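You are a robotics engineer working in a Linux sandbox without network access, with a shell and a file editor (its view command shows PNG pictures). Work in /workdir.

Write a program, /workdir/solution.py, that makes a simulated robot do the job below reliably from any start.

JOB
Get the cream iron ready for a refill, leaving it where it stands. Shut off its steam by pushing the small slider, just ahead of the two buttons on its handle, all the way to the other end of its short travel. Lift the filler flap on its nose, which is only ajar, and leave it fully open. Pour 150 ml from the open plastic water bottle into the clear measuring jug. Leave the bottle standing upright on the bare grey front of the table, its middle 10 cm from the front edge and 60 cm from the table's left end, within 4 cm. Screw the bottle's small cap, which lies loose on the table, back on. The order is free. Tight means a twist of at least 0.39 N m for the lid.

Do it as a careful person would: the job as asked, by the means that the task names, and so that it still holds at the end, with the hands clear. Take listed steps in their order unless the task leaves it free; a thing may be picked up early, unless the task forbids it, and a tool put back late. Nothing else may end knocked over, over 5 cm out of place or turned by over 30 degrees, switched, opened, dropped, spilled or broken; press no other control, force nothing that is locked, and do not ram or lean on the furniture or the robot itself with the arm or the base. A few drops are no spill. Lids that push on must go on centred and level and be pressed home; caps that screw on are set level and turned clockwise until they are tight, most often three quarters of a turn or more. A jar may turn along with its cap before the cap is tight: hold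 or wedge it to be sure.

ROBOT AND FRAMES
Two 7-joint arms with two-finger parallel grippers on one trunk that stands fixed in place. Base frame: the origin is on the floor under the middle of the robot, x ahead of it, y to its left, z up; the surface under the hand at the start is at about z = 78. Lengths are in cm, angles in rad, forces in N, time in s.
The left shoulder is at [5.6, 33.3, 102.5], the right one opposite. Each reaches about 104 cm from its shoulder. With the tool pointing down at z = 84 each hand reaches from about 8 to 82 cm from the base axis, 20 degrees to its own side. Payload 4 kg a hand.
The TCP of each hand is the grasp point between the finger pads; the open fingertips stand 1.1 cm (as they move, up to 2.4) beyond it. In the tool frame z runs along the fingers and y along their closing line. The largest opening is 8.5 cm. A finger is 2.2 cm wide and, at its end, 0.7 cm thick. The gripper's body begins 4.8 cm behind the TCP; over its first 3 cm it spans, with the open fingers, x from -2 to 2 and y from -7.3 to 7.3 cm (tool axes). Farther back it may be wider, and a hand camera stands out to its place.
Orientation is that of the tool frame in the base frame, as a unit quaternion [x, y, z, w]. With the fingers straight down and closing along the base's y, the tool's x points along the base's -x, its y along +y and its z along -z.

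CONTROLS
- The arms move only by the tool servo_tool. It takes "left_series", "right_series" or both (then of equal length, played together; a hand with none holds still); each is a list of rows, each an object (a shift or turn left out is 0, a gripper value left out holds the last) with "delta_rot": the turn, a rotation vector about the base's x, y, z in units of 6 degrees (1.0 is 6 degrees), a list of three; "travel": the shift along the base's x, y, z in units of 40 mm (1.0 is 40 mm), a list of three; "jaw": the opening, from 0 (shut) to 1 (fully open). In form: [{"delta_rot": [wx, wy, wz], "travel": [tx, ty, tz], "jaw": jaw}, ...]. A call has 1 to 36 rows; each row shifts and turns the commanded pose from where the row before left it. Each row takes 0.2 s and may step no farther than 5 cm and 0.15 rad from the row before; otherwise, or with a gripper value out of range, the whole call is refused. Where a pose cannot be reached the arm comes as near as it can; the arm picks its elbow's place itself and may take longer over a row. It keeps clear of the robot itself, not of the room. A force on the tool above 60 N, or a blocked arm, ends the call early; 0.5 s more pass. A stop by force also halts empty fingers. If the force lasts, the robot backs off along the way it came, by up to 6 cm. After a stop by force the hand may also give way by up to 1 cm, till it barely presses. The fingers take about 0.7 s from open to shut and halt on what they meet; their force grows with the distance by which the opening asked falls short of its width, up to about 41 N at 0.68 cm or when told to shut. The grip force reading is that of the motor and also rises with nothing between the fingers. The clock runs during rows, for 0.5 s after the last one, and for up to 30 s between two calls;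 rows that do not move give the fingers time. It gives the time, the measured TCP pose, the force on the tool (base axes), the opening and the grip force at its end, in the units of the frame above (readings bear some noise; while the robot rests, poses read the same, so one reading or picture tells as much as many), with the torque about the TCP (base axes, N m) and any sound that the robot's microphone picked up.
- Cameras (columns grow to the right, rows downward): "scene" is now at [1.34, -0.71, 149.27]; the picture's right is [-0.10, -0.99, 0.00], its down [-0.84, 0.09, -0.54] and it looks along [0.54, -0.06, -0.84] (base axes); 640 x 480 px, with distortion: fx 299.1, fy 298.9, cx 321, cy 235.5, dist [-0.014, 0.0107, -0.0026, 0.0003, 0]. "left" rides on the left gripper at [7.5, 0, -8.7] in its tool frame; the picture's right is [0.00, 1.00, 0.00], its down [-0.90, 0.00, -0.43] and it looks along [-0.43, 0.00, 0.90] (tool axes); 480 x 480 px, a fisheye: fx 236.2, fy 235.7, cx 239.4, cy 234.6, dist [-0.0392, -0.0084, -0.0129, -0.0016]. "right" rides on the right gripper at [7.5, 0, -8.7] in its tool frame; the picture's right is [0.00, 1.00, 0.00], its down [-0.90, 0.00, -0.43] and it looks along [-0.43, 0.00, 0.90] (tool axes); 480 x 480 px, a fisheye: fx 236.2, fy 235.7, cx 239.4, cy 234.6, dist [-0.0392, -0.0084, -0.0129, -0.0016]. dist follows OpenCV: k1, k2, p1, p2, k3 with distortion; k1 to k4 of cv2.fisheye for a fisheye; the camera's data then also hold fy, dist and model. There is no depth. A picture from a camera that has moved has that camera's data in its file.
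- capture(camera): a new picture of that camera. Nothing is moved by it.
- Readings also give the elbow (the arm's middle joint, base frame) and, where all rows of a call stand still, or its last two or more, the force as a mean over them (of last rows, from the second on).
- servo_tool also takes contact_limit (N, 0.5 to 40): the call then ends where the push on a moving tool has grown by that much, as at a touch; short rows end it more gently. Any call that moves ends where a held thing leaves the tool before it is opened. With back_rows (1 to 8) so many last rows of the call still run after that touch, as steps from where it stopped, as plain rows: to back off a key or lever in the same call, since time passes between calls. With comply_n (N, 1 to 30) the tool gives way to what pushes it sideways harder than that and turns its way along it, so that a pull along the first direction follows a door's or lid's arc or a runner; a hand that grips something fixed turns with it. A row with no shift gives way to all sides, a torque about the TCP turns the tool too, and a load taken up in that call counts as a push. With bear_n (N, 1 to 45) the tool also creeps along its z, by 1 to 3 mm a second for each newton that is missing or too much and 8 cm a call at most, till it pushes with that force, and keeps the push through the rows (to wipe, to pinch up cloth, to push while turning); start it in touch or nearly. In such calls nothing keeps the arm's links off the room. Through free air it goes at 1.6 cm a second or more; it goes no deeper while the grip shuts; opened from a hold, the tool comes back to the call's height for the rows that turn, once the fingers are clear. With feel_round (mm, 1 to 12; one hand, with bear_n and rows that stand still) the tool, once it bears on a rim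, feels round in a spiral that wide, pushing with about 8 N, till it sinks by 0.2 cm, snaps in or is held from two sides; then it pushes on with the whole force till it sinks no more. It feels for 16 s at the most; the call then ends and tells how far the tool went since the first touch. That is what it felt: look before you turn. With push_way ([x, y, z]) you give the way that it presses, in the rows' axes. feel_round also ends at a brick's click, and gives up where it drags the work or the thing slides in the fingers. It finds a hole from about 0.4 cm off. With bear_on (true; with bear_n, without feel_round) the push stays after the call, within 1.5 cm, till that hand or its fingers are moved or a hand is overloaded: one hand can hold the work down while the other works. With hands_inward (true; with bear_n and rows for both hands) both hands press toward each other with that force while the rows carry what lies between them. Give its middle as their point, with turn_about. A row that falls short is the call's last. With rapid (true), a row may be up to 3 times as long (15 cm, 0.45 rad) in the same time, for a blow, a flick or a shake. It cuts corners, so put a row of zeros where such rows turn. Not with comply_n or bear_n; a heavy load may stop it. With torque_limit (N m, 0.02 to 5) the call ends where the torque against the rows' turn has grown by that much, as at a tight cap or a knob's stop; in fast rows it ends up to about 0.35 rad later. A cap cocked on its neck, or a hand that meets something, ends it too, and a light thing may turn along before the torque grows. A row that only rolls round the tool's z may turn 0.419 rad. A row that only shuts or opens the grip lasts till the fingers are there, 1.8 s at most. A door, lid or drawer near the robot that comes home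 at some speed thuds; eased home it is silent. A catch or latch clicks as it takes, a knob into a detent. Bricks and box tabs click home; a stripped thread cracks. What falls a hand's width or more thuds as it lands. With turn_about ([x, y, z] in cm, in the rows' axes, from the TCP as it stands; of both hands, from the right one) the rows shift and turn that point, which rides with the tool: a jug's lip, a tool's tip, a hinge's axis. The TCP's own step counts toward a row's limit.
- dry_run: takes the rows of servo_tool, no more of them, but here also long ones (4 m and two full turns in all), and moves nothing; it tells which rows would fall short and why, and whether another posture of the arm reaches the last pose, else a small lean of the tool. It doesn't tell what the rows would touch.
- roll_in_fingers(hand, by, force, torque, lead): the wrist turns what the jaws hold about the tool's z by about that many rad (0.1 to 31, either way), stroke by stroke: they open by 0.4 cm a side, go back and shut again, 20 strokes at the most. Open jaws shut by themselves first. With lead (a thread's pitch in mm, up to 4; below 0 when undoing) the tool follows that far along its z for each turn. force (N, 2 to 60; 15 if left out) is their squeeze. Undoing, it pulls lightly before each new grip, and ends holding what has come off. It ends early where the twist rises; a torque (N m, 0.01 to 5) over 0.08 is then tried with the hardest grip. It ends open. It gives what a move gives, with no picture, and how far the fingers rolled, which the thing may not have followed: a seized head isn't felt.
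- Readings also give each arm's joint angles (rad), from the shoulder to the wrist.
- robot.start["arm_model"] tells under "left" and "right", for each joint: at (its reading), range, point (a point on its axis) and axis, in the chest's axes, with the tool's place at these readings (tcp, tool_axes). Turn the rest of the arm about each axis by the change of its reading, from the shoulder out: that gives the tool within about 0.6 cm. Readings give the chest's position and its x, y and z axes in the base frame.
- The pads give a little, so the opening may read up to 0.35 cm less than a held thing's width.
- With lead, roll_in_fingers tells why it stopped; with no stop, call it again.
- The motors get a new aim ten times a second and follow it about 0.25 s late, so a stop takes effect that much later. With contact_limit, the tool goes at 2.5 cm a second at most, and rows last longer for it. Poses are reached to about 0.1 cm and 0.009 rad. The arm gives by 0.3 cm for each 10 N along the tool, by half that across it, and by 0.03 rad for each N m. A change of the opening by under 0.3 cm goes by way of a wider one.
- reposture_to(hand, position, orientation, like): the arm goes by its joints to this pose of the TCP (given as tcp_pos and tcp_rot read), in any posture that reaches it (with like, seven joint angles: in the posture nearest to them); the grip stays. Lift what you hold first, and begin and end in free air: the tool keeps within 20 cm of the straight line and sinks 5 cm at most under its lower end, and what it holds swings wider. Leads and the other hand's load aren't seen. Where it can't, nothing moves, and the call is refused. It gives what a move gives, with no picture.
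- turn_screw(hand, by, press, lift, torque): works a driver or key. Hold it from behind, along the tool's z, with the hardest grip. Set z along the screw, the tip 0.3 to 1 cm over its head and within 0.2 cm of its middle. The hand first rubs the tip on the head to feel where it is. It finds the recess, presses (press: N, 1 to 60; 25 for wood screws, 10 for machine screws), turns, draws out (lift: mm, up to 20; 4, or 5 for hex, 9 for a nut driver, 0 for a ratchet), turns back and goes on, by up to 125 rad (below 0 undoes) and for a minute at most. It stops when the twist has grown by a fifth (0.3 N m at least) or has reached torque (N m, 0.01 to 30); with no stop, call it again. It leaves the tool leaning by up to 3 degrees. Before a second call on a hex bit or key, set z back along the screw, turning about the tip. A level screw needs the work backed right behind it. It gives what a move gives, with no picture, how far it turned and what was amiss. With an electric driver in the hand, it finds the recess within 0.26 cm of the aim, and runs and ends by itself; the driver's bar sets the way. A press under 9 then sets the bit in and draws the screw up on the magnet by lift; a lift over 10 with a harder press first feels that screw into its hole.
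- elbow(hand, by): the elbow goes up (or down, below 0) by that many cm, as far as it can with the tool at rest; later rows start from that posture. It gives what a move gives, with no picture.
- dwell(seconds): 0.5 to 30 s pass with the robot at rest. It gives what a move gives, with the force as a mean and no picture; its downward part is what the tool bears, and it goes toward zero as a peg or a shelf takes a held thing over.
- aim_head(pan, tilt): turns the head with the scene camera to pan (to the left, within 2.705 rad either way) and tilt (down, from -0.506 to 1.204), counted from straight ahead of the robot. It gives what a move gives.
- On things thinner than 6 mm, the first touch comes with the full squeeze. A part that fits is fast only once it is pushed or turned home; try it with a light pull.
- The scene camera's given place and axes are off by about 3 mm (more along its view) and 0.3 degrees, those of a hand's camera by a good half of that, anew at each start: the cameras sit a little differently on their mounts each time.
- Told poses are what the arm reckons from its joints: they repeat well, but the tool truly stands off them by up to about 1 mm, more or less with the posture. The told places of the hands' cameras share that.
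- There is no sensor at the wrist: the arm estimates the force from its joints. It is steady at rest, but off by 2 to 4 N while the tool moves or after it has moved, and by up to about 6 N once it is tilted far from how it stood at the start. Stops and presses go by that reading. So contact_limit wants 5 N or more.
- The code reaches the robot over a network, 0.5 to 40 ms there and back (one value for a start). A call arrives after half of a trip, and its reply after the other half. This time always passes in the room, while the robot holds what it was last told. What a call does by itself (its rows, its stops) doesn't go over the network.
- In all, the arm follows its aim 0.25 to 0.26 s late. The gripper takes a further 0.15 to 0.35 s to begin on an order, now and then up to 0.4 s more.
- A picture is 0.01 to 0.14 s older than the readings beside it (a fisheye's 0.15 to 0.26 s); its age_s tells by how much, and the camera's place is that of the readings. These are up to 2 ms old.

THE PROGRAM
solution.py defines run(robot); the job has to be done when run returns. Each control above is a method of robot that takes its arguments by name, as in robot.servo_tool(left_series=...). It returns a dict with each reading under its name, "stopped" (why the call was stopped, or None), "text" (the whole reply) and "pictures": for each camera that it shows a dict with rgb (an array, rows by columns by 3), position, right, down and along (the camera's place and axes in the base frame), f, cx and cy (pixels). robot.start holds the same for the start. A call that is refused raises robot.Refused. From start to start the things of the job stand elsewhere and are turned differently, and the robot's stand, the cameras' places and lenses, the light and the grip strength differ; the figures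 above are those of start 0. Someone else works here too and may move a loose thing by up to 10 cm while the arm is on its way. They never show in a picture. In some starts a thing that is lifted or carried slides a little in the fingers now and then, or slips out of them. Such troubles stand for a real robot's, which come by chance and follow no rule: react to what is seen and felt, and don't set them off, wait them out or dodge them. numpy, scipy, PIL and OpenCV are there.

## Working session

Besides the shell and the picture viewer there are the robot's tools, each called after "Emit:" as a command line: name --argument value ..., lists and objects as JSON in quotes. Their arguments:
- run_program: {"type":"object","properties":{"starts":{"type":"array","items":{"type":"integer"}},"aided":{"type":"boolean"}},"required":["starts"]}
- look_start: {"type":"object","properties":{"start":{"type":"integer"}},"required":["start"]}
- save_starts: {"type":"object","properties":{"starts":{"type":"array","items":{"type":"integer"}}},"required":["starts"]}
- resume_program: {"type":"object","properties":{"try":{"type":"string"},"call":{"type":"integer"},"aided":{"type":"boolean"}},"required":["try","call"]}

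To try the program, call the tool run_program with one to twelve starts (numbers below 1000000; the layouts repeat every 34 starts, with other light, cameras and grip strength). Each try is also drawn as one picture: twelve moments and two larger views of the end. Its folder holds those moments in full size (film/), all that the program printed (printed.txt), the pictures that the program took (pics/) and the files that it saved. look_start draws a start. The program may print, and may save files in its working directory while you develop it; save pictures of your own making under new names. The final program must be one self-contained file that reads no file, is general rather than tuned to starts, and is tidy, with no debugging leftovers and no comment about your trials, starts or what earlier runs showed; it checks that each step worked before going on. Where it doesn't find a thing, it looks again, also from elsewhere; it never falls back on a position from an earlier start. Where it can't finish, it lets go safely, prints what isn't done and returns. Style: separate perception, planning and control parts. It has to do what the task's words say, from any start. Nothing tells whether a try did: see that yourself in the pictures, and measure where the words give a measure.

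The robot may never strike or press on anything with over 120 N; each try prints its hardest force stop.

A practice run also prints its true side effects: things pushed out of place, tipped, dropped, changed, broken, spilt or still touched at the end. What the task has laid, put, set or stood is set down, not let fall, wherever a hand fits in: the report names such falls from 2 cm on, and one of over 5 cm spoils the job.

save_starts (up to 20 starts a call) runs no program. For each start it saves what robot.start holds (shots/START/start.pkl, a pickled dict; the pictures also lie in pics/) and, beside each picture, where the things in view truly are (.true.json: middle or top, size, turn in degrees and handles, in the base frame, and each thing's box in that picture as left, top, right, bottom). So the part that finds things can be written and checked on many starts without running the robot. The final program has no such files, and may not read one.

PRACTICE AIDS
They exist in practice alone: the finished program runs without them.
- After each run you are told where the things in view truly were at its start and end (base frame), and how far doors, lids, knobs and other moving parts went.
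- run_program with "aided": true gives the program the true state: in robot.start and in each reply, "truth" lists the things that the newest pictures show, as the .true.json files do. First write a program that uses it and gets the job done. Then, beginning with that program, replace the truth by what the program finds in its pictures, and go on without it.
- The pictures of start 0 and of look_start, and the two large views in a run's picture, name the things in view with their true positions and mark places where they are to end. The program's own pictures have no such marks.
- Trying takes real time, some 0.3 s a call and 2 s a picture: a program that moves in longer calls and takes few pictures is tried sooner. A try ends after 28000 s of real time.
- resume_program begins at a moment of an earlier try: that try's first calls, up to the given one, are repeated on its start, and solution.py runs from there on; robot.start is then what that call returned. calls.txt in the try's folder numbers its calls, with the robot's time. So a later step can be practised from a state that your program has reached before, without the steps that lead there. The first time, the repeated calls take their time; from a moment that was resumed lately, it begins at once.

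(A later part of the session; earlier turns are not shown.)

```bash
cd /workdir; cat src/b_perception.py | head -520
```

```text
# ======================================================================================
# Perception: outlines of known things are fitted to the pictures
# ======================================================================================

class View:
    """One picture, its camera, and the maps that outlines are matched against."""

    def __init__(self, picture, pos=None):
        self.rgb = np.asarray(picture["rgb"], np.float32)
        self.pos = np.array(picture["position"]) if pos is None else pos
        self.axes = Rotation.from_matrix(np.column_stack([picture[k] for k in ("right", "down", "along")])).as_matrix()
        self.focal = np.array([picture["f"], picture.get("fy", picture["f"])])
        self.centre = np.array([picture["cx"], picture["cy"]])
        self.dist = np.array(picture.get("dist", np.zeros(5)), float)
        self.fisheye = picture.get("model") == "fisheye"
        self.cache = {}

    def carried(self, turn, start, end):
        """This view as if the camera and all that it shows had been turned and moved from `start` to `end`."""
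        view = copy.copy(self)
        view.pos, view.axes = end + turn @ (self.pos - start), turn @ self.axes
        return view

    def unsqueezed(self):
        """This view as if what it shows were not squeezed along y."""
        view, scale = copy.copy(self), vec(1, SQUEEZE, 1)
        view.pos, view.axes = self.pos / scale, scale[:, None] * self.axes
        return view

    def project(self, points):
        x, y, z = np.moveaxis(((points - self.pos) @ self.axes).astype(np.float32), -1, 0)
        k = self.dist.astype(np.float32)
        if self.fisheye:
            off = np.hypot(x, y) + 1e-9
            angle = np.minimum(np.arctan2(off, z), 1.25)
            square = angle * angle
            gain = angle * (1 + square * (k[0] + square * (k[1] + square * (k[2] + square * k[3])))) / off
            x, y = x * gain, y * gain
        else:
            x, y = (np.clip(v / np.maximum(z, 1e-3), -2, 2) for v in (x, y))
            square = x * x + y * y
            gain = 1 + square * (k[0] + square * (k[1] + square * k[4]))
            x, y = (x * gain + 2 * k[2] * x * y + k[3] * (square + 2 * x * x),
                    y * gain + 2 * k[3] * x * y + k[2] * (square + 2 * y * y))
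        return np.stack([x, y], axis=-1) * self.focal.astype(np.float32) + self.centre.astype(np.float32)

    def shows(self, points):
        """Which of the points fall within the picture."""
        pixels = self.project(points)
        if self.fisheye:
            return norm(pixels - self.centre) < 0.95 * self.focal[0]
        return ((pixels > 3) & (pixels < np.array(self.rgb.shape[1::-1]) - 4)).all(axis=-1)

    @staticmethod
    def pick(image, pixels):
        """The image's values at the pixels, zero outside."""
        count = pixels.size // 2
        grid = np.resize(pixels, (count // 1024 + 1, 1024, 2)).astype(np.float32)
        values = cv2.remap(image, grid, None, cv2.INTER_LINEAR)
        return values.reshape((-1,) + image.shape[2:])[:count].reshape(pixels.shape[:-1] + image.shape[2:])

    def map(self, name, blur):
        if (name, blur) not in self.cache:
            self.cache[name, blur] = MAPS[name](self.rgb, blur)
        return self.cache[name, blur]

    def sample(self, name, blur, points):
        return self.pick(self.map(name, blur), self.project(points))

    def slope(self, name, blur, most):
        """A map's gradient, with steps of more than `most` counting no more than that."""
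        if (name, blur, most) not in self.cache:
            step = gradient(self.map(name, blur)) * 2.5 * np.hypot(blur, 0.7)
            self.cache[name, blur, most] = step / np.hypot(norm(step), most)[..., None]
        return self.cache[name, blur, most]

    def trace(self, outline):
        """Pixels and directions in the picture of the pieces of an outline."""
        ends = self.project(outline)
        return ends.mean(axis=-2), unit(ends[..., 1, :] - ends[..., 0, :])

    def lines(self, outline, blur):
        """For each piece, from -1 to 1: how well an edge or line of the picture runs along it."""
        pixels, way = self.trace(outline)
        grain = self.pick(self.map("grain", blur), pixels)
        return grain[..., 0] * (way[..., 1] ** 2 - way[..., 0] ** 2) - grain[..., 1] * 2 * way[..., 0] * way[..., 1]

    def border(self, name, outline, blur, most):
        """For each piece, from -1 to 1: how much a map rises toward its left, as the camera sees it."""
        pixels, way = self.trace(outline)
        slope = self.pick(self.slope(name, blur, most), pixels)
        return slope[..., 0] * way[..., 1] - slope[..., 1] * way[..., 0]


def smooth(image, blur):
    return cv2.GaussianBlur(image, (0, 0), blur)


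def gradient(image):
    return np.stack([cv2.Sobel(image, -1, 1, 0), cv2.Sobel(image, -1, 0, 1)], axis=-1) / 8


def brightness(rgb, blur):
    return np.log(smooth(rgb.mean(axis=2), blur) + 8)


def yellowness(rgb, blur):
    red, green, blue = cv2.split(smooth(rgb, 0.6))
    return smooth((np.minimum(red, green * 1.2) - blue) / (np.maximum(red, green) + 25), blur)


def creaminess(rgb, blur):
    """Near 1 on pale, slightly yellow paint."""
    red, green, blue = cv2.split(smooth(rgb, 0.7))
    tint = (red - blue) / (red + 15)
    cream = np.clip((tint + 0.02) / 0.08, 0, 1) * np.clip((0.55 - tint) / 0.12, 0, 1)
    return smooth(cream * np.clip((red - 50) / 30, 0, 1) * np.clip((green / (red + 1) - 0.78) / 0.07, 0, 1), blur)


def grain(rgb, blur):
    """The direction across edges and lines as a doubled angle, with a length of up to 1."""
    dx, dy = np.moveaxis(gradient(np.log(smooth(rgb, 0.7) + 12)), -1, 0)
    xx, yy, xy = (smooth(v.mean(axis=2), blur) for v in (dx * dx, dy * dy, dx * dy))
    floor = 3 * np.quantile((xx + yy)[rgb.max(axis=2) > 25], 0.25) + 2e-5
    return np.stack([xx - yy, 2 * xy], axis=-1) / (xx + yy + floor)[..., None]


def spots(rgb, blur):
    """High on small round marks, dark or bright."""
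    grey = smooth(rgb.mean(axis=2), 0.7)
    around = cv2.medianBlur(np.clip(grey * 2, 0, 255).astype(np.uint8), 15).astype(np.float32) / 2
    odd = np.minimum(np.abs(np.log((grey + 6) / (around + 6))), 0.35)
    return smooth(odd, blur) - smooth(odd, 2.3 * blur)


MAPS = {"bright": brightness, "yellow": yellowness, "cream": creaminess, "grain": grain, "spots": spots}


def peak(score, centre, spans, steps):
    """The best point, and its score, of a grid that reaches `spans` from `centre`."""
    axes = [c + step * np.arange(-round(span / step), round(span / step) + 1) for c, span, step in zip(centre, spans, steps)]
    grid = np.stack(np.meshgrid(*axes, indexing="ij"), axis=-1).reshape(-1, len(axes))
    scores = np.concatenate([score(part) for part in np.array_split(grid, len(grid) // 1500 + 1)])
    return grid[np.argmax(scores)], float(scores.max())


def polish(score, centre, steps, rounds=4):
    """Climbs to the nearest peak with ever smaller steps."""
    steps = np.array(steps, float)
    for _ in range(rounds):
        for _ in range(6):
            last = np.array(centre)
            centre, best = peak(score, centre, steps, np.where(steps > 0, steps, 1))
            if np.allclose(centre, last):
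                break
        steps /= 2
    return centre, best


def accepted(found, score, least):
    return found if score >= least else None


def pieces(points):
    """The pieces of a line through the points, as pairs of ends."""
    return np.stack([points[..., :-1, :], points[..., 1:, :]], axis=-2)


def joined(*outlines):
    return np.concatenate(outlines, axis=-3)


def arc(view, foot, radius, height, start, end, count):
    """Part of a level circle over `foot`; its angles count from the side that faces the camera."""
    facing = heading_of(view.pos - foot)[..., None]
    return pieces(circle(foot + height * UP, radius, facing + np.linspace(start, end, count + 1)))


def flanks(view, foot, low, high, count):
    """Both sides of an upright round body between two (radius, height) pairs, with the body to their left."""
    radii, heights = np.linspace(low, high, count + 1).T
    away = view.pos - foot
    reach = norm(flat(away))[..., None] + 1e-6
    taper = (high[0] - low[0]) / (high[1] - low[1])
    swing = np.arccos(np.clip((radii + taper * (away[..., 2:] - heights)) / reach, -1, 1))
    right, left = (foot[..., None, :] + scaled(radii, bearing(heading_of(away)[..., None] + side * swing))
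                   + scaled(heights, UP) for side in (1, -1))
    return joined(pieces(right), pieces(left[..., ::-1, :]))


def placed(shape, origin, heading):
    """A shape given in a thing's own axes, for each place and heading of the thing."""
    points = origin[..., None, :] + shape.reshape(-1, 3) @ np.swapaxes(rotation(scaled(heading, UP)), -1, -2)
    return points.reshape(origin.shape[:-1] + shape.shape)


def on_table(xy):
    return vec(xy[..., 0], xy[..., 1], TABLE_TOP)


def search_table(views, match, area, least, step=1.0):
    """The foot that fits the views best within an area (centre, spans), if one view gives it at least `least`."""
    def score(blur):
        return lambda xy: sum(np.maximum(match(view, on_table(xy), blur), 0) ** 1.5 for view in views)
    spot, _ = peak(score(2.0), area[0][:2], area[1], [step] * 2)
    spot, _ = peak(score(1.0), spot, [1.5 * step] * 2, [step / 4] * 2)
    spot, _ = polish(score(1.0), spot, [step / 8] * 2, 2)
    best = max(match(view, on_table(spot[None]), 1.0)[0] for view in views)
    return accepted(on_table(spot), best, least)


# ----------------------------------------------------------------------------- hand cameras

# The holes in the links of the fully open fingers, in the tool frame.
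FINGER_HOLES = np.array([(1.9, side * y, z) for side in (-1, 1) for y, z in ((3.024, -5.857), (2.451, -6.527))])


def find_mount(view, tcp, tool):
    """Where a hand's camera truly sits in its tool frame, from the holes in the open fingers; or None."""
    def score(mounts):
        return view.sample("spots", 2.2, view.pos + (FINGER_HOLES - mounts[:, None]) @ tool.T).mean(axis=1)
    mount, _ = peak(score, (view.pos - tcp) @ tool, [0.84] * 3, [0.07] * 3)
    mount, best = polish(score, mount, [0.03] * 3, 2)
    return accepted(mount, best, 0.09)


# ------------------------------------------------------------------------------------ table

@dataclass
class Table:
    corner: np.ndarray    # front left corner of the top
    heading: float        # from the front edge toward the back

    def spot(self, back, right):
        return self.corner + back * bearing(self.heading) + right * bearing(self.heading - np.pi / 2)

    def front_area(self):
        return self.spot(20, TABLE_LENGTH / 2), (20, TABLE_LENGTH / 2)

    def back_area(self):
        return self.spot(50, TABLE_LENGTH / 2), (27, TABLE_LENGTH / 2 - 8)


def find_table(views):
    """The table from its front edge and left end, which part its bluish grey from the room; or None."""
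    def fit(shape):
        def score(choices):
            edge = placed(shape, on_table(choices), choices[:, 2])
            total = 0.0
            for view in views:
                seen = view.shows(edge[..., 0, :])
                match = view.lines(edge, 1.2) - view.border("yellow", edge, 1.5, 0.04)
                total = total + np.maximum((match * seen).sum(axis=1) / (seen.sum(axis=1) + 10), 0) ** 0.5
            return total / len(views)
        return score

    front = pieces(vec(0, np.linspace(50, -50, 51), 0))
    (x, _, heading), front_score = peak(fit(front), [30, 0, 0], [20, 0, 0.16], [0.25, 1, 0.008])
    end = pieces(vec(np.linspace(30, 1, 30), 0, 0))

    def end_score(lefts):
        corners = vec(x, 0, 0) + lefts * bearing(heading + np.pi / 2)
        return fit(end)(vec(corners[:, 0], corners[:, 1], heading))
    left, left_score = peak(end_score, [65], [35], [0.2])
    if min(front_score, left_score) < 0.35:
        return None
    return Table(on_table(vec(x, 0, 0) + left * bearing(heading + np.pi / 2)), heading)


# ----------------------------------------------------------------------------------- bottle

def find_bottle(views, area):
    """The foot of the standing bottle, or None."""
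    def match(view, feet, blur):
        body = flanks(view, feet, (BOTTLE_RADIUS, 1), (BOTTLE_RADIUS, 13), 6)
        label = joined(*(arc(view, feet, BOTTLE_RADIUS, height, -1.3, 1.3, 5) for height in LABEL))
        ring, around = (view.sample("yellow", blur / 2, circle(feet + height * UP, radius, ROUND[::4])).mean(axis=1)
                        for radius, height in ((RING_RADIUS, RING_HEIGHT), (RING_RADIUS + 1.2, RING_HEIGHT - 1)))
        fit = view.lines(body, blur).mean(axis=1) + view.lines(label, blur).mean(axis=1) + np.clip(4 * (ring - around), -0.3, 0.6)
        return fit / 2.6 * (norm(feet + RING_HEIGHT * UP - view.pos) > 12)
    return search_table(views, match, area, 0.5)


def ring_match(view, middles, blur, radius=RING_RADIUS):
    """How well the bottle's yellow ring around each of the middles fits a picture from the side."""
    feet = middles - RING_WIDTH / 2 * UP
    edges = joined(arc(view, feet, radius, 0.0, -1.2, 1.2, 8), arc(view, feet, radius, RING_WIDTH, 1.2, -1.2, 8))
    sides = flanks(view, feet, (radius, 0.03), (radius, RING_WIDTH - 0.03), 3)
    return sum(view.border("yellow", outline, blur, 0.3).mean(axis=1) for outline in (edges, sides)) / 2


def find_ring(view, guess, spans):
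    """The middle of the bottle's ring, seen from the side and near by; or None."""
    middle, _ = peak(lambda middles: ring_match(view, middles, 2.5), guess, spans, [0.2, 0.1, 0.1])
    middle, _ = peak(lambda middles: ring_match(view, middles, 1.0), middle, [0.8, 0.3, 0.2], [0.08, 0.04, 0.04])
    middle, best = polish(lambda middles: ring_match(view, middles, 1.0), middle, [0.04, 0.02, 0.02], 2)
    return accepted(middle, best, 0.4)


def find_held_bottle(view, tcp):
    """The foot and axis of the bottle in fingers that close along y; or None."""
    ring = find_ring(view, tcp + (RING_HEIGHT - GRIP_HEIGHT) * UP, [3.0, 0.4, 2.5])
    if ring is None:
        return None
    label_top = arc(view, ring - RING_HEIGHT * UP, BOTTLE_RADIUS, LABEL[1], 0.9, -0.9, 16) - ring

    def score(leans):
        outline = ring + apply(rotation(vec(0, leans, 0))[:, None], label_top)
        return -view.border("bright", outline, 1.2, 0.5).mean(axis=1)
    lean, _ = peak(score, [np.arctan2(ring[0] - tcp[0], ring[2] - tcp[2])], [0.1], [0.002])
    axis = rotation(vec(0, lean[0], 0)) @ UP
    return ring - RING_HEIGHT * axis, axis


def find_level(view, foot, lowest, highest):
    """The height of the water's bluish surface in the upright bottle, seen from near by and above; or None."""
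    def score(levels):
        middles, radii = foot + levels * UP, inner_radius(levels)[..., None]
        far = arc(view, middles, radii, 0.0, np.pi - 1.3, np.pi + 1.3, 40)
        near = arc(view, middles, radii, 0.0, -1.2, 1.2, 30)
        far, near = ((view.lines(edge, 1.2) - view.border("yellow", edge, 1.2, 0.04)).mean(axis=1) for edge in (far, near))
        return np.where(levels[:, 0] > LABEL[1] + 0.3, (far + near) / 2, far)
    level, best = peak(score, [(lowest + highest) / 2], [(highest - lowest) / 2], [0.02])
    return accepted(level[0], best, 0.55)


# -------------------------------------------------------------------------------------- jug

JUG_HANDLE = np.array([(6.6, 0, 13.4), (7.6, 0, 13.4), (8.6, 0, 13.3), (9.4, 0, 12.7)]
                      + [(9.7, 0, z) for z in np.linspace(11.6, 3.1, 6)])
JUG_SPOUT = np.array([(-5.5, 2.2, 14.5), (-6.1, 1.2, 14.5), (-7.0, 0.2, 14.5), (-7.0, -0.2, 14.5), (-6.1, -1.2, 14.5), (-5.5, -2.2, 14.5)])


def find_jug(views, area):
    """The foot of the jug, or None."""
    def match(view, feet, blur):
        outline = joined(arc(view, feet, JUG_RIM[0] - 0.1, JUG_RIM[1], -np.pi, np.pi, 20),
                         arc(view, feet, *JUG_BASE, -np.pi, np.pi, 16), flanks(view, feet, JUG_BASE, JUG_RIM, 6))
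        return view.lines(outline, blur).mean(axis=1) * (norm(feet + JUG_RIM[1] * UP - view.pos) > 12)
    return search_table(views, match, area, 0.42)


def find_handle(views, foot):
    """The way that the jug's handle points, or None."""
    def score(headings):
        feet = np.tile(foot, (len(headings), 1))
        bar, spout = (placed(pieces(shape), feet, headings[:, 0]) for shape in (JUG_HANDLE, JUG_SPOUT))
        across, total = bearing(headings[..., None] + np.pi / 2), 0.0
        for view in views:
            aside = unit(np.cross(bar[..., 1:, :] - bar[..., :1, :], bar - view.pos))
            aside = scaled(0.7 + 0.4 * np.abs((aside * across).sum(axis=-1)), aside)
            edges = joined(bar - aside, (bar + aside)[..., ::-1, :])
            fit = view.lines(joined(edges, spout), 1.0).mean(axis=1) + view.border("bright", edges, 1.0, 0.1).mean(axis=1)
            total = total + np.maximum(fit, 0) ** 2
        return np.sqrt(total)
    heading, best = peak(score, [0], [np.pi], [0.03])
    return accepted(heading[0], best, 1.0)


# -------------------------------------------------------------------------------------- cap

def cap_match(view, feet, blur):
    """How well the upright cap on each of the feet fits a picture."""
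    near, far = (-1.4, 1.4), (1.7, 2 * np.pi - 1.7)
    height = view.pos[2] - feet[..., 2].mean()
    outline = joined(arc(view, feet, CAP_RADIUS, 0.0, *(near if height > 0 else far[::-1]), 9),
                     arc(view, feet, CAP_TOP_RADIUS, CAP_HEIGHT, *(far if height > CAP_HEIGHT else near[::-1]), 9),
                     flanks(view, feet, (CAP_RADIUS, 0), (CAP_RADIUS, 1.0), 1 if height > 5 else 4))
    return view.border("yellow", outline, blur, 0.4).mean(axis=-1)


def find_cap(views, area):
    """The foot of the cap on the bare table, or None."""
    def match(view, feet, blur):
        inside, around = (view.sample("yellow", 1.0, circle(feet + CAP_HEIGHT / 2 * UP, radius, ROUND[::2])) for radius in (0.7, 3.8))
        alone = np.clip((inside.mean(axis=1) - np.sort(around, axis=1)[:, -2]) / 0.4, 0, 1)
        return cap_match(view, feet, blur) * alone
    return search_table(views, match, area, 0.42, 0.5)


def find_raised_cap(views, guess):
    """The foot of the cap in the fingers or on the neck, or None. It takes two views to be sure of its height."""
    def score(blur):
        return lambda feet: np.mean([cap_match(view, feet, blur) for view in views], axis=0)
    foot, _ = peak(score(2.0), guess, [1.05, 1.05, 0.75], [0.15] * 3)
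    foot, best = polish(score(1.0), foot, [0.08] * 3, 3)
    return accepted(foot, best, 0.3)


def find_neck(above, beside, guess):
    """The middle of the steadied bottle's ring, from a view above it and one beside it; or None."""
    def score(blur):
        def rate(middles):
            feet = middles - RING_WIDTH / 2 * UP
            outline = joined(arc(above, feet, RING_RADIUS, 0.0, -1.5, 1.5, 10), arc(above, feet, RING_RADIUS, RING_WIDTH, 1.6, 2 * np.pi - 1.6, 10))
            return (above.border("yellow", outline, blur, 0.3).mean(axis=1) + ring_match(beside, middles, blur, RING_RADIUS * SQUEEZE)) / 2
        return rate
    middle, _ = peak(score(2.0), guess, [0.8, 0.8, 0.6], [0.08, 0.08, 0.08])
    middle, best = polish(score(1.0), middle, [0.08, 0.08, 0.05], 3)
    return accepted(middle, best, 0.3)


# ------------------------------------------------------------------------------------- iron

# The iron's axes: x toward the nose, from the middle of the slider as it stands with the steam on.
IRON_HEIGHT = 13.5
IRON_SOLE = np.array([(9, 0), (4, 3), (0, 4.7), (-4, 5.7), (-10, 6.2), (-15, 5.8), (-20, 4.7)])
SLIDER_WAY, SLIDER_TRAVEL = np.array([np.cos(deg(25)), 0, -np.sin(deg(25))]), 0.8
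HINGE = np.array([2.0, 0, -1.4])
FLAP_AJAR, FLAP_OPEN = deg(-27), deg(56)    # the flap's slope


def both_sides(half):
    """A closed counter-clockwise outline from its left half, given from front to back."""
    half = np.array(half, float)
    return np.vstack([half, half[::-1] * [1, -1], half[:1]])


def plate(outline, origin, slope=0.0):
    return pieces(origin + vec(outline[:, 0] * np.cos(slope), outline[:, 1], outline[:, 0] * np.sin(slope)))


BUTTON = both_sides([(2.07, 0.2), (1.85, 0.55), (1.4, 0.8), (0.5, 0.92), (-0.5, 0.92), (-1.4, 0.85), (-1.85, 0.6), (-2.07, 0.2)])
FLAP = both_sides([(6.5, 0.3), (6.25, 0.85), (5.7, 1.3), (4.8, 1.55), (3.8, 1.72), (2.8, 1.8), (1.8, 1.82), (0.8, 1.75), (0.25, 1.4), (0.2, 0.5)])
SLIDER = both_sides([(0.62, 0.25), (0.55, 0.55), (0.2, 0.62), (-0.2, 0.62), (-0.55, 0.55), (-0.62, 0.25)])
BUTTONS = joined(*(plate(BUTTON, vec(-3.25, y, 0.33)) for y in (-1.03, 1.03)))
NOSE = joined(BUTTONS, plate(FLAP, HINGE, FLAP_AJAR))


@dataclass
class Iron:
    origin: np.ndarray
    heading: float
    exact: bool = False

    def spot(self, point):
        return self.origin + self.way(point)

    def way(self, direction):
        return apply(rotation(self.heading * UP), direction)


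def find_iron(views, area):
    """Roughly where the iron stands, from its cream body; or None."""
    sole = both_sides(IRON_SOLE)[:-1]
    inside = np.vstack([vec(-6 + (sole[:, 0] + 6) * long, sole[:, 1] * wide, z) for long, wide, z in
                        ((0.9, 0.8, -12), (0.8, 0.5, -8))] + [vec([5, 3, -2, -4, -18, -19], 0, [-3, -2, 0, 0, -1, -4])])
    outside = vec(-6 + (sole[:, 0] + 6) * 1.2, sole[:, 1] + 3 * np.sign(sole[:, 1]), -12)

    def score(blur):
        def rate(choices):
            origins = on_table(choices) + IRON_HEIGHT * UP + 6 * bearing(choices[:, 2])
            body, around = (placed(shape, origins, choices[:, 2]) for shape in (inside, outside))
            return np.mean([view.sample("cream", blur, body).mean(axis=1) - 0.6 * view.sample("cream", blur, around).mean(axis=1)
                            for view in views], axis=0)
        return rate
    choice, _ = peak(score(3.0), [*area[0][:2], 0], [*area[1], np.pi], [3, 3, np.pi / 8])
    choice, _ = peak(score(1.5), choice, [3, 3, np.pi], [1, 1, np.pi / 24])
    choice, best = polish(score(1.5), choice, [0.5, 0.5, 0.05], 2)
    return accepted(Iron(on_table(choice) + IRON_HEIGHT * UP + 6 * bearing(choice[2]), wrap(choice[2])), best, 0.35)


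def find_nose(views, guess, reach, shape=NOSE):
    """The iron from near by and above, by its pale yellow buttons and flap; or None."""
    def score(blur):
        def rate(choices):
            outline = placed(shape, choices[:, :3], choices[:, 3])
            return np.mean([(view.border("yellow", outline, blur, 0.15) + 0.5 * view.lines(outline, blur)).mean(axis=1)
                            for view in views], axis=0) - (choices[:, 2] - TABLE_TOP - IRON_HEIGHT) ** 2 * 0.2
        return rate
    choice, _ = peak(score(2.0), [*guess.origin, guess.heading], [reach, reach, 0, reach / 10], [0.3, 0.3, 1, 0.06])
    choice, best = polish(score(1.0), choice, [0.12, 0.12, 0.12, 0.02])
    return accepted(Iron(choice[:3], choice[3], True), best, 0.6)


def slider_travel(view, iron):
    """How far the slider stands forward of its rear end, or None."""
    def score(travels):
        outline = placed(plate(SLIDER, 0.3 * UP), iron.spot(travels * SLIDER_WAY), np.full(len(travels), iron.heading))
        return view.border("yellow", outline, 1.0, 0.2).mean(axis=1)
    travel, best = peak(score, [SLIDER_TRAVEL / 2], [0.8], [0.02])
    return accepted(travel[0], best, 0.35)


def flap_slope(view, iron):
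    """The slope of the flap, which from the side is a pale oval; or None."""
    side = np.sign((view.pos - iron.origin) @ iron.way(vec(0, 1, 0)))
    angles = -side * np.linspace(-2.6, 2.6, 25)

    def score(blur):
        def rate(choices):
            slope, width, x, z = choices.T[..., None]
            along, across = 2.8 + 2.9 * np.cos(angles), width * np.sin(angles)
            oval = HINGE + vec(x + along * np.cos(slope) - across * np.sin(slope), 0, z + along * np.sin(slope) + across * np.cos(slope))
            outline = pieces(iron.spot(oval))
            return (view.border("bright", outline, blur, 0.15) + view.border("yellow", outline, blur, 0.1)).mean(axis=1) / 2
        return rate
    choice, _ = peak(score(1.5), [0.25, 0.8, 0, 0], [0.95, 0.15, 0.6, 0.6], [0.05, 0.15, 0.2, 0.2])
    choice, best = polish(score(1.0), choice, [0.02, 0.07, 0.1, 0.1], 3)
    return accepted(choice[0], best, 0.5)
```

```bash
cd /workdir; cat src/f_job.py | head -300
```

```text
class Eyes:
    """The cameras, with the true places of those on the hands."""

    def __init__(self, control):
        self.control = control
        self.mounts = dict.fromkeys(HANDS)

    def look(self, camera):
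        picture = self.control.picture(camera)
        if camera not in HANDS:
            return View(picture)
        tcp, tool = self.control.pose(camera)
        if self.mounts[camera] is None and self.control.opening(camera) > 8.4:
            self.mounts[camera] = find_mount(View(picture), tcp, tool)
        return View(picture, None if self.mounts[camera] is None else tcp + tool @ self.mounts[camera])

    def look_all(self):
        return [self.look(camera) for camera in ("scene",) + HANDS]

    def held_bottle(self, hand):
        """How the bottle sits in the hand, and the hand's view as if the bottle stood upright at the origin."""
        view, frame, grip = self.look(hand), Grip.nominal().frame, GRIP_HEIGHT * UP
        tcp, tool = self.control.pose(hand)
        view = view.carried(frame @ tool.T, tcp, grip)
        found = find_held_bottle(view.unsqueezed(), grip)
        if found is None:
            raise StepFailed("the bottle is not seen between the fingers")
        foot, axis = found
        righting = rotation(vec(0, -np.arctan2(axis[0], axis[2]), 0))
        return Grip((foot - grip) @ frame, righting @ frame), view.carried(righting, foot, np.zeros(3)).unsqueezed()

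    def held_cap(self, hand, *others):
        """The foot of the cap in a hand that points down, as that hand's camera and the others see it; and the hand's view."""
        views = [self.look(camera) for camera in (hand,) + others]
        foot = find_raised_cap(views, self.control.pose(hand)[0] - CAP_DROP * UP)
        if foot is None or abs(self.control.opening(hand) - 2 * CAP_RADIUS) > 0.4:
            raise StepFailed("the cap does not sit level between the fingers")
        return foot, views[0]


class Mover:
    """Plans in the known scene and takes the arms to the plans' beginnings."""

    def __init__(self, control, scene):
        self.control, self.scene, self.rng = control, scene, np.random.default_rng(0)

    def body(self, hand, posture):
        centres, radii = self.control.arms[hand].spheres(posture[None])
        return balls(centres[0], radii + 0.5)

    def planner(self, hand, more=()):
        arms, other = self.control.arms, OTHER[hand]
        robot = [("robot", self.body(other, self.control.posture(other))),
                 ("robot", cylinder(arms[other].shoulder, 7, 110)), ("robot", cylinder(arms[hand].shoulder, 5.5, 92))]
        return Planner(arms[hand], self.scene.obstacles() + robot + list(more), self.scene.clutter(), self.control.posture(hand), self.rng)

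    def best(self, routes, hint=None, from_here=False):
        """The best plan of those for some (hand, route) pairs, or None."""
        for count in (500, 1500):
            plans = [self.planner(hand).search(route, self.control.pose(hand) if from_here else None, hint, count) for hand, route in routes]
            if any(plans):
                return min(filter(None, plans), key=lambda plan: plan.cost)
        return None

    def onward(self, hand, route, hint=None):
        """A plan from where the hand stands."""
        plan = self.best([(hand, route)], hint, from_here=True)
        if plan is None:
            raise StepFailed(f"there is no clear route on for the {hand} hand")
        return plan

    def begin(self, plan):
        for detour in (0.0, 0.4, 0.7, 1.0, 1.4):
            way = plan and self.planner(plan.hand).way_to(plan.postures[0], detour)
            if way and self.control.swing(plan.hand, way):
                return plan
        raise StepFailed("there is no clear route to the work")

    def follow(self, hand, legs, **options):
        for leg in legs:
            pos, rot = self.control.pose(hand)
            if norm(leg.pos - pos) > 0.1 or norm(turn_between(rot, leg.rot)) > 0.01:
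                self.control.move(hand, leg.pos, leg.rot, **options)

    def park(self, hand):
        """Takes an empty hand out of the clutter and to its place at the side."""
        if norm(self.control.pose(hand)[0] - PARK[hand]) > 3:
            if self.planner(hand).headroom(self.control.posture(hand)[None])[0] < 0:
                self.follow(hand, self.onward(hand, [withdraw_stage(self.control.opening(hand))]).parts[0], speed=8)
            self.begin(self.best([(hand, [park_stage(hand)])]))
        if self.control.opening(hand) < 8.3:
            self.control.set_jaw(hand, 8.5)


# ======================================================================================
# The job
# ======================================================================================

class Job:
    ATTEMPTS = 4
    HEAD_TILT = 0.95

    def __init__(self, robot):
        self.control = Controller(robot)
        self.eyes = Eyes(self.control)
        self.scene = Scene()
        self.mover = Mover(self.control, self.scene)
        self.surveyed = False
        self.bottle_hand = self.cap_hand = self.grip = None
        self.first_volume = None
        self.poured = self.capped = False

    def run(self):
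        steps = [("pouring the water", self.pour_water), ("standing the bottle in its place", self.place_bottle),
                 ("screwing the cap on", self.cap_bottle), ("shutting off the steam", self.shut_steam),
                 ("opening the filler flap", self.open_flap), ("leaving the bottle in its place", self.check_bottle)]
        undone = [name for name, step in steps if not self.attempt(name, step)]
        print("Not done: " + "; ".join(undone) if undone else "The job is done.")

    def attempt(self, name, step):
        for _ in range(self.ATTEMPTS):
            try:
                if not self.surveyed:
                    self.survey()
                step()
                return True
            except StepFailed as failure:
                print(f"While {name}: {failure}.")
                self.let_go()
        return False

    def let_go(self):
        """Sets down what the hands hold and takes them away."""
        self.surveyed = False
        for action in (self.drop_cap_off, self.drop_bottle_off, lambda: self.mover.park("left"), lambda: self.mover.park("right")):
            try:
                action()
            except StepFailed as failure:
                print(f"While letting go: {failure}.")

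    # ------------------------------------------------------------------------------ looking

    def vantages(self):
        """Views of the table: from the resting robot, then with the head turned, then from the hands."""
        yield self.eyes.look_all()
        for pan in (0.5, -0.5):
            self.control.call("aim_head", pan=pan, tilt=self.HEAD_TILT)
            view = self.eyes.look("scene")
            self.control.call("aim_head", pan=0.0, tilt=self.HEAD_TILT)
            yield [view]
        for hand, right in (("left", 40), ("right", 85), ("left", 65)):
            plan = self.mover.best([(hand, [look_stage(self.scene.frame().spot(22, right), 0.0)])])
            if plan:
                self.mover.begin(plan)
                view = self.eyes.look(hand)
                self.mover.park(hand)
                yield [view]

    def survey(self):
        """Finds the table and the things on it afresh."""
        scene = self.scene
        self.control.call("aim_head", pan=0.0, tilt=self.HEAD_TILT)
        scene.table = scene.table or find_table(self.eyes.look_all()[:1])
        for hand in HANDS:
            self.mover.park(hand)
        scene.bottle = scene.jug = scene.handle = scene.cap = scene.iron = None
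        for count, views in enumerate(self.vantages()):
            if count == 0 or scene.table is None:
                scene.table = find_table(views[:1]) or scene.table
            if scene.table is None:
                continue
            front = scene.table.front_area()
            if scene.bottle is None:
                scene.bottle = find_bottle(views, front)
            if scene.jug is None:
                self.note_jug(views, front)
            if scene.cap is None and not self.capped:
                scene.cap = find_cap(views, front)
            scene.iron = scene.iron or find_iron(views, scene.table.back_area())
            if not self.missing("bottle", "jug", "iron") and (self.capped or scene.cap is not None):
                break
        self.surveyed = True

    def note_jug(self, views, area):
        self.scene.jug = find_jug(views, area)
        self.scene.handle = None if self.scene.jug is None else find_handle(views, self.scene.jug)

    def missing(self, *names):
        return [name for name in ("table",) + names if getattr(self.scene, name) is None]

    def need(self, *names):
        if self.missing(*names):
            raise StepFailed("not found: the " + ", the ".join(self.missing(*names)))

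    @staticmethod
    def confirmed(name, found, expected, within):
        if found is None or norm(flat(found - expected)) > within:
            raise StepFailed(f"the {name} is not where it was")
        return found

    # ------------------------------------------------------------------------------- bottle

    def grasp_bottle(self, plan, height=GRIP_HEIGHT):
        """Closes in on the bottle, looking at it at each stop, and grips it."""
        hand, heading, scene = self.mover.begin(plan).hand, plan.choice["heading"], self.scene
        for index, speed in ((1, 15), (2, 8)):
            view = self.eyes.look(hand)
            scene.bottle = self.confirmed("bottle", find_bottle([view], (scene.bottle, (12, 12))), scene.bottle, 2.0)
            self.mover.follow(hand, [fetch_legs(scene.bottle, heading, height)[index]], speed=speed)
        self.confirmed("bottle", find_ring(self.eyes.look(hand), scene.bottle + RING_HEIGHT * UP, [1.5, 1.5, 0.3]), scene.bottle, 1.0)
        self.bottle_hand, self.grip = hand, Grip.nominal(height)
        if abs(self.control.set_jaw(hand, 0) - 2 * BOTTLE_RADIUS) > 0.8:
            raise StepFailed("the grip missed the bottle")

    def check_grip(self):
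        """Measures the grip anew; gives the view of the bottle in its own axes."""
        self.grip, view = self.eyes.held_bottle(self.bottle_hand)
        return view

    def bottle_stand(self):
        return self.grip.stand(*self.control.pose(self.bottle_hand))

    def hold_upright(self, height):
        """Rights the held bottle where it is, with its foot that high above the table."""
        foot, heading = self.bottle_stand()
        self.mover.follow(self.bottle_hand, [self.grip.leg(hovering(foot, TABLE_TOP + height), heading)], speed=5)

    def carry(self, legs):
        """Follows legs with the upright bottle, and makes up for its sliding in the fingers."""
        planned = self.grip
        for leg in legs:
            self.mover.follow(self.bottle_hand, [self.grip.leg(*planned.stand(leg.pos, leg.rot))], speed=14)
            self.check_grip()

    def take_bottle(self, *stages):
        """Grips and lifts the bottle in a way that suits the stages to come; gives the plan, or None if there is none."""
        self.need("bottle", "jug", "iron")
        route = [fetch_stage(self.scene.bottle)] + [stage(self.scene, Grip.nominal()) for stage in stages]
        plan = self.mover.best([(hand, route) for hand in HANDS])
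        if plan:
            self.grasp_bottle(plan)
            self.check_grip()
            self.hold_upright(CARRY)
            self.check_grip()
        return plan

    def set_bottle_down(self):
        hand = self.bottle_hand
        self.hold_upright(0.7)
        for _ in range(3):
            height = self.bottle_stand()[0][2] - TABLE_TOP
            if height < 0.3 and self.control.creep(hand, -(height + 0.5) * UP, 6) or height < -0.4:
                break
            self.control.creep(hand, -(height - 0.2) * UP, 6)
        self.release_bottle()

    def release_bottle(self):
        self.scene.bottle = hovering(self.bottle_stand()[0], TABLE_TOP)
        self.control.set_jaw(self.bottle_hand, 8.5)
        self.bottle_hand = None

    def leave_bottle(self, hand):
        """Backs the open hand off and sees that the bottle stands."""
        pos, rot = self.control.pose(hand)
        legs = fetch_legs(self.scene.bottle, heading_of(rot[:, 2]), pos[2] - TABLE_TOP)
        self.mover.follow(hand, legs[1:2], speed=8)
        view = self.eyes.look(hand)
        self.scene.bottle = self.confirmed("bottle", find_bottle([view], (self.scene.bottle, (12, 12))), self.scene.bottle, 1.5)
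        self.mover.follow(hand, legs[:1])
        return view

    def stand_bottle(self, hint=None):
        """Carries the held bottle to the goal and leaves it there."""
        hand = self.bottle_hand
        self.carry(self.mover.onward(hand, [stand_stage(self.scene, self.grip)], hint).parts[0][:3])
        self.set_bottle_down()
        self.leave_bottle(hand)
        self.mover.park(hand)

    def drop_bottle_off(self):
        """Stands a held bottle on the table where it is."""
        hand = self.bottle_hand
        if hand is None:
            return
        if self.control.opening(hand) < 2 * BOTTLE_RADIUS - 0.8 or self.bottle_stand()[0][2] < TABLE_TOP + 0.25:
            self.release_bottle()
        else:
            self.set_bottle_down()

    def at_goal(self):
        return norm(self.scene.bottle - self.scene.goal()) < 2.9

    def move_bottle(self):
        plan = self.take_bottle(stand_stage)
        if plan is None:
            raise StepFailed("no arm can take the bottle")
        self.stand_bottle(plan.choice)
```

```bash
cd /workdir; cat src/f_job.py | tail -n +301; cat src/e_control.py
```

```text
    def place_bottle(self):
        self.need("bottle")
        if not self.at_goal():
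            self.move_bottle()
            if not self.at_goal():
                raise StepFailed("the bottle stands off its place")

    def check_bottle(self):
        self.survey()
        self.place_bottle()

    # -------------------------------------------------------------------------------- water

    def pour_water(self):
        if self.poured:
            return
        plan = self.take_bottle(pour_stage, stand_stage)
        if plan is None:
            self.move_bottle()
            plan = self.take_bottle(pour_stage, stand_stage)
        if plan is None:
            raise StepFailed("no arm can bring the bottle over the jug")
        volume = self.measure_water()
        self.first_volume = self.first_volume or volume
        target = self.first_volume - POUR_VOLUME
        aim = target - POUR_LAG
        plan = self.approach_jug(plan.choice)
        for _ in range(8):
            if volume - target < POUR_SLACK:
                break
            if self.tip_bottle(plan.choice["way"], tilt_keeping(aim)):
                volume = self.measure_water()
                aim -= 0.75 * (volume - target)
            else:
                plan = self.approach_jug(plan.choice)
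        else:
            raise StepFailed("too little water has run")
        self.poured = True
        print(f"Poured about {self.first_volume - volume:.0f} ml.")
        self.stand_bottle(plan.choice)

    def measure_water(self):
        """The volume in the held bottle, once two looks agree on it."""
        last = None
        for _ in range(6):
            self.hold_upright(CARRY)
            self.control.wait(1.0)
            level = find_level(self.check_grip(), np.zeros(3), 5.0, 17.0)
            if level is not None and last is not None and abs(level - last) < 0.11:
                return volume_below((level + last) / 2)
            last = level
        raise StepFailed("the water's level cannot be made out")

    def jug_moved(self):
        last = self.scene.jug
        views = self.eyes.look_all()
        found = find_jug(views, (last, (13, 13)))
        if found is None:
            raise StepFailed("the jug is not seen")
        if norm(found - last) > 1.3:
            self.note_jug(views, (found, (2, 2)))
        return self.scene.jug is not last

    def approach_jug(self, hint):
        self.jug_moved()
        for _ in range(3):
            route = [pour_stage(self.scene, self.grip), stand_stage(self.scene, self.grip)]
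            plan = self.mover.onward(self.bottle_hand, route, hint)
            for leg in plan.parts[0][1:3]:
                self.carry([leg])
                if self.jug_moved():
                    break
            else:
                return plan
        raise StepFailed("the jug does not stay in its place")

    def tip_bottle(self, way, tilt):
        """Tilts the bottle over the jug for a while, and rights it beside the jug again; tells whether the jug was there."""
        hand, jug = self.bottle_hand, self.scene.jug
        foot, heading = self.bottle_stand()

        def tilted(angle):
            return tilted_leg(self.grip, jug, heading, heading + way, angle)
        try:
            self.mover.follow(hand, [tilted(READY_TILT)], speed=10)
            self.check_grip()
            if self.jug_moved():
                return False
            self.mover.follow(hand, [tilted(READY_TILT), tilted(tilt)], speed=3, turn_speed=0.15)
            self.control.wait(POUR_TIME)
            return True
        finally:
            if self.control.opening(hand) > 2 * BOTTLE_RADIUS - 0.8:
                self.mover.follow(hand, [tilted(READY_TILT)], speed=8)
                self.control.wait(1.0)
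                self.mover.follow(hand, [self.grip.leg(foot, heading)], speed=10)

    # ---------------------------------------------------------------------------------- cap

    def plan_capping(self):
        """Plans for the hand that holds the bottle and for the one that brings the cap."""
        scene, found = self.scene, []
        for holder in HANDS:
            hold = self.mover.planner(holder).search([fetch_stage(scene.bottle, HOLD_HEIGHT)])
            if hold:
                planner = self.mover.planner(OTHER[holder], [("holder", self.mover.body(holder, hold.postures[-1]))])
                bring = planner.search([pick_stage(scene.cap, planner.arm.shoulder), screw_stage(scene.bottle)])
                found += [(hold, bring)] if bring else []
        if not found:
            raise StepFailed("the arms cannot hold the bottle and reach its neck")
        return min(found, key=lambda plans: plans[0].cost + plans[1].cost)

    def pick_cap(self, plan):
        hand, scene = self.mover.begin(plan).hand, self.scene
        rot = downward(plan.choice["heading"])
        for height, opening in ((9.0, 8.5), (CAP_DROP + 3.0, 5.0), (CAP_DROP, 5.0)):
            found = find_cap([self.eyes.look(hand)], (scene.cap, (12, 12) if height > CAP_DROP else (2, 2)))
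            scene.cap = self.confirmed("cap", found, scene.cap, 3.0 if height > CAP_DROP else 0.8)
            if abs(self.control.opening(hand) - opening) > 0.5:
                self.control.set_jaw(hand, opening)
            self.control.move(hand, scene.cap + height * UP, rot, speed=2 * height)
        self.cap_hand = hand
        self.control.set_jaw(hand, 0)
        self.control.move(hand, scene.cap + (CAP_DROP + 1.5) * UP, speed=5)
        self.eyes.held_cap(hand)

    def drop_cap_off(self):
        """Lays a held cap back where it was taken."""
        hand, self.cap_hand = self.cap_hand, None
        if hand is None or self.control.opening(hand) < 1.0:
            return
        over = TABLE_TOP + BOTTLE_HEIGHT + CAP_DROP + 5.5
        pos = self.control.pose(hand)[0]
        if norm(flat(pos - self.scene.cap)) > 2:
            self.control.move(hand, hovering(pos, over))
            if self.bottle_hand:
                holder = self.bottle_hand
                self.release_bottle()
                self.mover.park(holder)
            self.control.move(hand, hovering(self.scene.cap, over))
        self.control.move(hand, self.scene.cap + (CAP_DROP + 0.8) * UP)
        self.control.creep(hand, -1.0 * UP, 6)
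        self.control.set_jaw(hand, 5.0)

    def find_rim(self):
        """The middle of the steadied bottle's rim, seen by both hands."""
        views = self.eyes.look(self.cap_hand), self.eyes.look(self.bottle_hand)
        ring = find_neck(*views, self.bottle_stand()[0] + RING_HEIGHT * UP)
        if ring is None:
            raise StepFailed("the bottle's neck is not seen")
        return ring + (BOTTLE_HEIGHT - RING_HEIGHT) * UP

    def seat_cap(self):
        """Sets the held cap onto the neck of the steadied bottle, until it sinks; gives the rim's middle."""
        hand, holder = self.cap_hand, self.bottle_hand
        rot = downward(heading_of(self.control.pose(hand)[1][:, 0]))
        for _ in range(4):
            self.control.move(hand, self.bottle_stand()[0] + (BOTTLE_HEIGHT + CAP_DROP + 4.0) * UP, rot, speed=6)
            rim = self.find_rim()
            self.control.move(hand, rim + (CAP_DROP + 1.1) * UP, rot, speed=4)
            foot, _ = self.eyes.held_cap(hand, holder)
            self.control.move(hand, self.control.pose(hand)[0] + rim + 0.3 * UP - foot, rot, speed=3)
            self.control.call("servo_tool", **{hand + "_series": [{}] * 3}, bear_n=8, feel_round=5)
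            off = self.eyes.held_cap(hand, holder)[0] - rim
            if off[2] < -0.35 and norm(flat(off)) < 0.5:
                return rim
        raise StepFailed("the cap does not go onto the neck")

    def tighten_cap(self):
        hand = self.cap_hand
        rows = [{"delta_rot": [0, 0, -CAP_TURN / deg(6) / 10]}] * 10
        self.control.call("servo_tool", **{hand + "_series": rows}, bear_n=8, torque_limit=0.3)
        self.eyes.held_cap(hand, self.bottle_hand)
        self.cap_hand = None
        for _ in range(3):
            stopped = self.control.call("roll_in_fingers", hand=hand, by=8.0, force=20, torque=1.5 * TIGHT, lead=2.7)["stopped"]
            if stopped:
                break
        if not stopped or "torque" not in stopped:
            raise StepFailed(f"the cap did not come tight ({stopped})")

    def cap_bottle(self):
        if self.capped:
            return
        self.need("bottle", "cap", "jug", "iron")
        hold, bring = self.plan_capping()
        self.pick_cap(bring)
        self.mover.follow(bring.hand, bring.parts[0][-1:] + bring.parts[1][:2])
        self.eyes.held_cap(bring.hand)
        self.grasp_bottle(self.mover.best([(hold.hand, [fetch_stage(self.scene.bottle, HOLD_HEIGHT)])], hold.choice), HOLD_HEIGHT)
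        rim = self.seat_cap()
        self.tighten_cap()
        self.control.move(bring.hand, self.control.pose(bring.hand)[0] + 7 * UP, speed=8)
        foot = find_raised_cap([self.eyes.look(hand) for hand in HANDS], rim - 0.5 * UP)
        self.release_bottle()
        self.leave_bottle(hold.hand)
        self.capped, self.scene.cap = True, None
        for hand in (hold.hand, bring.hand):
            self.mover.park(hand)

    # --------------------------------------------------------------------------------- iron

    def inspect_iron(self):
        """Finds the iron's nose closely, from above its handle; gives the hand, its pitch and its view."""
        self.need("iron")
        plan = self.mover.begin(self.mover.best([(hand, [slider_stage(self.scene.iron)]) for hand in HANDS]))
        pitch = plan.choice["pitch"]
        for index, reach in ((0, 4.0), (1, 1.0)):
            self.mover.follow(plan.hand, [slider_legs(self.scene.iron, pitch, 0)[index]])
            view = self.look_at_nose(plan.hand, reach)
        return plan.hand, pitch, view

    def look_at_nose(self, hand, reach):
        view = self.eyes.look(hand)
        iron = find_nose([view], self.scene.iron, reach) or find_nose([view], self.scene.iron, reach, BUTTONS)
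        if iron is None:
            raise StepFailed("the iron's nose is not where it was")
        self.scene.iron = iron
        return view

    def shut_steam(self):
        hand, pitch, view = self.inspect_iron()
        for push in (0.9, 1.05, 1.2, None):
            travel = slider_travel(view, self.scene.iron)
            if travel is not None and travel > SLIDER_TRAVEL - 0.1:
                break
            if push is None:
                raise StepFailed("the slider is not seen at its front end")
            _, look, over, behind, pushed = slider_legs(self.scene.iron, pitch, push)
            self.control.set_jaw(hand, 0)
            self.mover.follow(hand, [over], speed=8)
            self.mover.follow(hand, [behind], speed=3)
            self.control.creep(hand, pushed.pos - behind.pos, 12)
            self.control.move(hand, self.control.pose(hand)[0] + 3 * UP - 0.5 * unit(pushed.pos - behind.pos), speed=4)
            self.mover.follow(hand, [look], speed=8)
            self.control.set_jaw(hand, 8.5)
            view = self.look_at_nose(hand, 1.0)
        self.mover.follow(hand, slider_legs(self.scene.iron, pitch, 0)[:1])
        self.mover.park(hand)

    def open_flap(self):
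        if not self.scene.iron or not self.scene.iron.exact:
            hand, pitch, _ = self.inspect_iron()
            self.mover.follow(hand, slider_legs(self.scene.iron, pitch, 0)[:1])
            self.mover.park(hand)
        iron = self.scene.iron
        plan = self.mover.begin(self.mover.best([(hand, [flap_stage(iron, side)]) for hand in HANDS for side in (1, -1)]))
        hand, legs = plan.hand, plan.parts[0]
        side = np.sign((legs[1].pos - iron.origin) @ iron.way(vec(0, 1, 0)))
        self.mover.follow(hand, legs[1:2])
        for last in (51, 54, 57, None):
            slope = flap_slope(self.eyes.look(hand), iron)
            if slope is not None and slope > FLAP_OPEN - deg(3):
                break
            if slope is None or last is None:
                raise StepFailed("the flap is not seen open")
            legs = flap_legs(iron, side, plan.choice["pitch"], plan.choice["aside"], last)
            self.control.set_jaw(hand, 0)
            self.mover.follow(hand, legs[2:3], speed=8)
            self.mover.follow(hand, legs[3:-1], speed=4)
            self.mover.follow(hand, legs[-1:], speed=8)
            self.control.set_jaw(hand, 8.5)
        self.mover.follow(hand, legs[:1])
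        self.mover.park(hand)


def run(robot):
    Job(robot).run()

# ======================================================================================
# Control: moves, grips and pictures
# ======================================================================================

class Controller:
    """The robot's calls, with its newest readings."""

    ROW_TIME, MOST_ROWS = 0.2, 36

    def __init__(self, robot):
        self.robot = robot
        self.readings = dict(robot.start)
        self.settled = True
        chest = np.array(self.readings["chest position"]), np.array(self.readings["chest axes"])
        self.arms = {hand: ArmModel(hand, robot.start["arm_model"][hand], *chest) for hand in HANDS}

    def call(self, name, **arguments):
        reply = getattr(self.robot, name)(**arguments)
        self.readings.update(reply)
        self.settled = name in ("dwell", "capture")
        return reply

    def pose(self, hand):
        return (np.array(self.readings[hand + "_tcp_pos"]),
                Rotation.from_quat(self.readings[hand + "_tcp_rot"]).as_matrix())

    def posture(self, hand):
        return np.array(self.readings[hand + "_joint angles"])

    def opening(self, hand):
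        return self.readings[hand + "_grip_width"]

    def force(self, hand):
        return np.array(self.readings[hand + "_ft_force"])

    def play(self, hand, poses, **options):
        """Steps through the poses, from the first one; tells why it was stopped, if it was."""
        rows = [{"travel": ((pos - last_pos) / 4).tolist(), "delta_rot": (turn_between(last_rot, rot) / deg(6)).tolist()}
                for (last_pos, last_rot), (pos, rot) in zip(poses, poses[1:])]
        for first in range(0, len(rows), self.MOST_ROWS):
            stopped = self.call("servo_tool", **{hand + "_series": rows[first:first + self.MOST_ROWS]}, **options)["stopped"]
            if stopped:
                return stopped
        return None

    def glide(self, hand, pos, rot=None, speed=15.0, turn_speed=0.5, **options):
        """A straight move that starts and ends gently; tells why it was stopped, if it was."""
        start_pos, start_rot = self.pose(hand)
        shift = pos - start_pos
        turn = np.zeros(3) if rot is None else turn_between(start_rot, rot)
        rows = int(max(norm(shift) / speed, norm(turn) / turn_speed) * np.pi / 2 / self.ROW_TIME) + 2
        shares = 0.5 - 0.5 * np.cos(np.linspace(0, np.pi, rows + 1))
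        return self.play(hand, [(start_pos + s * shift, rotation(s * turn) @ start_rot) for s in shares], **options)

    def move(self, hand, pos, rot=None, **options):
        """A glide that has to arrive."""
        stopped = self.glide(hand, pos, rot, **options)
        now_pos, now_rot = self.pose(hand)
        if stopped or norm(now_pos - pos) > 1.0 or (rot is not None and norm(turn_between(now_rot, rot)) > 0.06):
            raise StepFailed(f"the {hand} hand did not arrive ({stopped or 'out of reach'})")

    def creep(self, hand, shift, limit, speed=1.0):
        """Goes slowly until the hand meets something; tells whether it did."""
        pos, rot = self.pose(hand)
        rows = int(norm(shift) / speed / self.ROW_TIME) + 1
        return self.play(hand, [(pos + s * shift, rot) for s in np.linspace(0, 1, rows + 1)], contact_limit=limit) is not None

    def swing(self, hand, postures):
        """Goes by the joints through the postures, in pieces short enough to stay on that way; tells whether the arm could."""
        for goal in postures:
            start = self.posture(hand)
            pieces = int(np.abs((goal - start) * [1, 1, 1, 1, 0.6, 0.6, 0.3]).max() / 0.8) + 1
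            for share in np.arange(1, pieces + 1) / pieces:
                posture = start + share * (goal - start)
                pos, rot = self.arms[hand].forward(posture[None])[:2]
                try:
                    stopped = self.call("reposture_to", hand=hand, position=pos[0].tolist(), like=posture.tolist(),
                                        orientation=Rotation.from_matrix(rot[0]).as_quat().tolist())["stopped"]
                except self.robot.Refused:
                    return False
                if stopped:
                    raise StepFailed(f"the {hand} arm was stopped ({stopped})")
        return True

    def set_jaw(self, hand, opening):
        self.call("servo_tool", **{hand + "_series": [{"jaw": float(np.clip(opening / 8.5, 0, 1))}]})
        return self.opening(hand)

    def wait(self, seconds):
        self.call("dwell", seconds=seconds)

    def picture(self, camera):
        if not self.settled:
            self.wait(0.5)
        return self.call("capture", camera=camera)["pictures"][camera]
```

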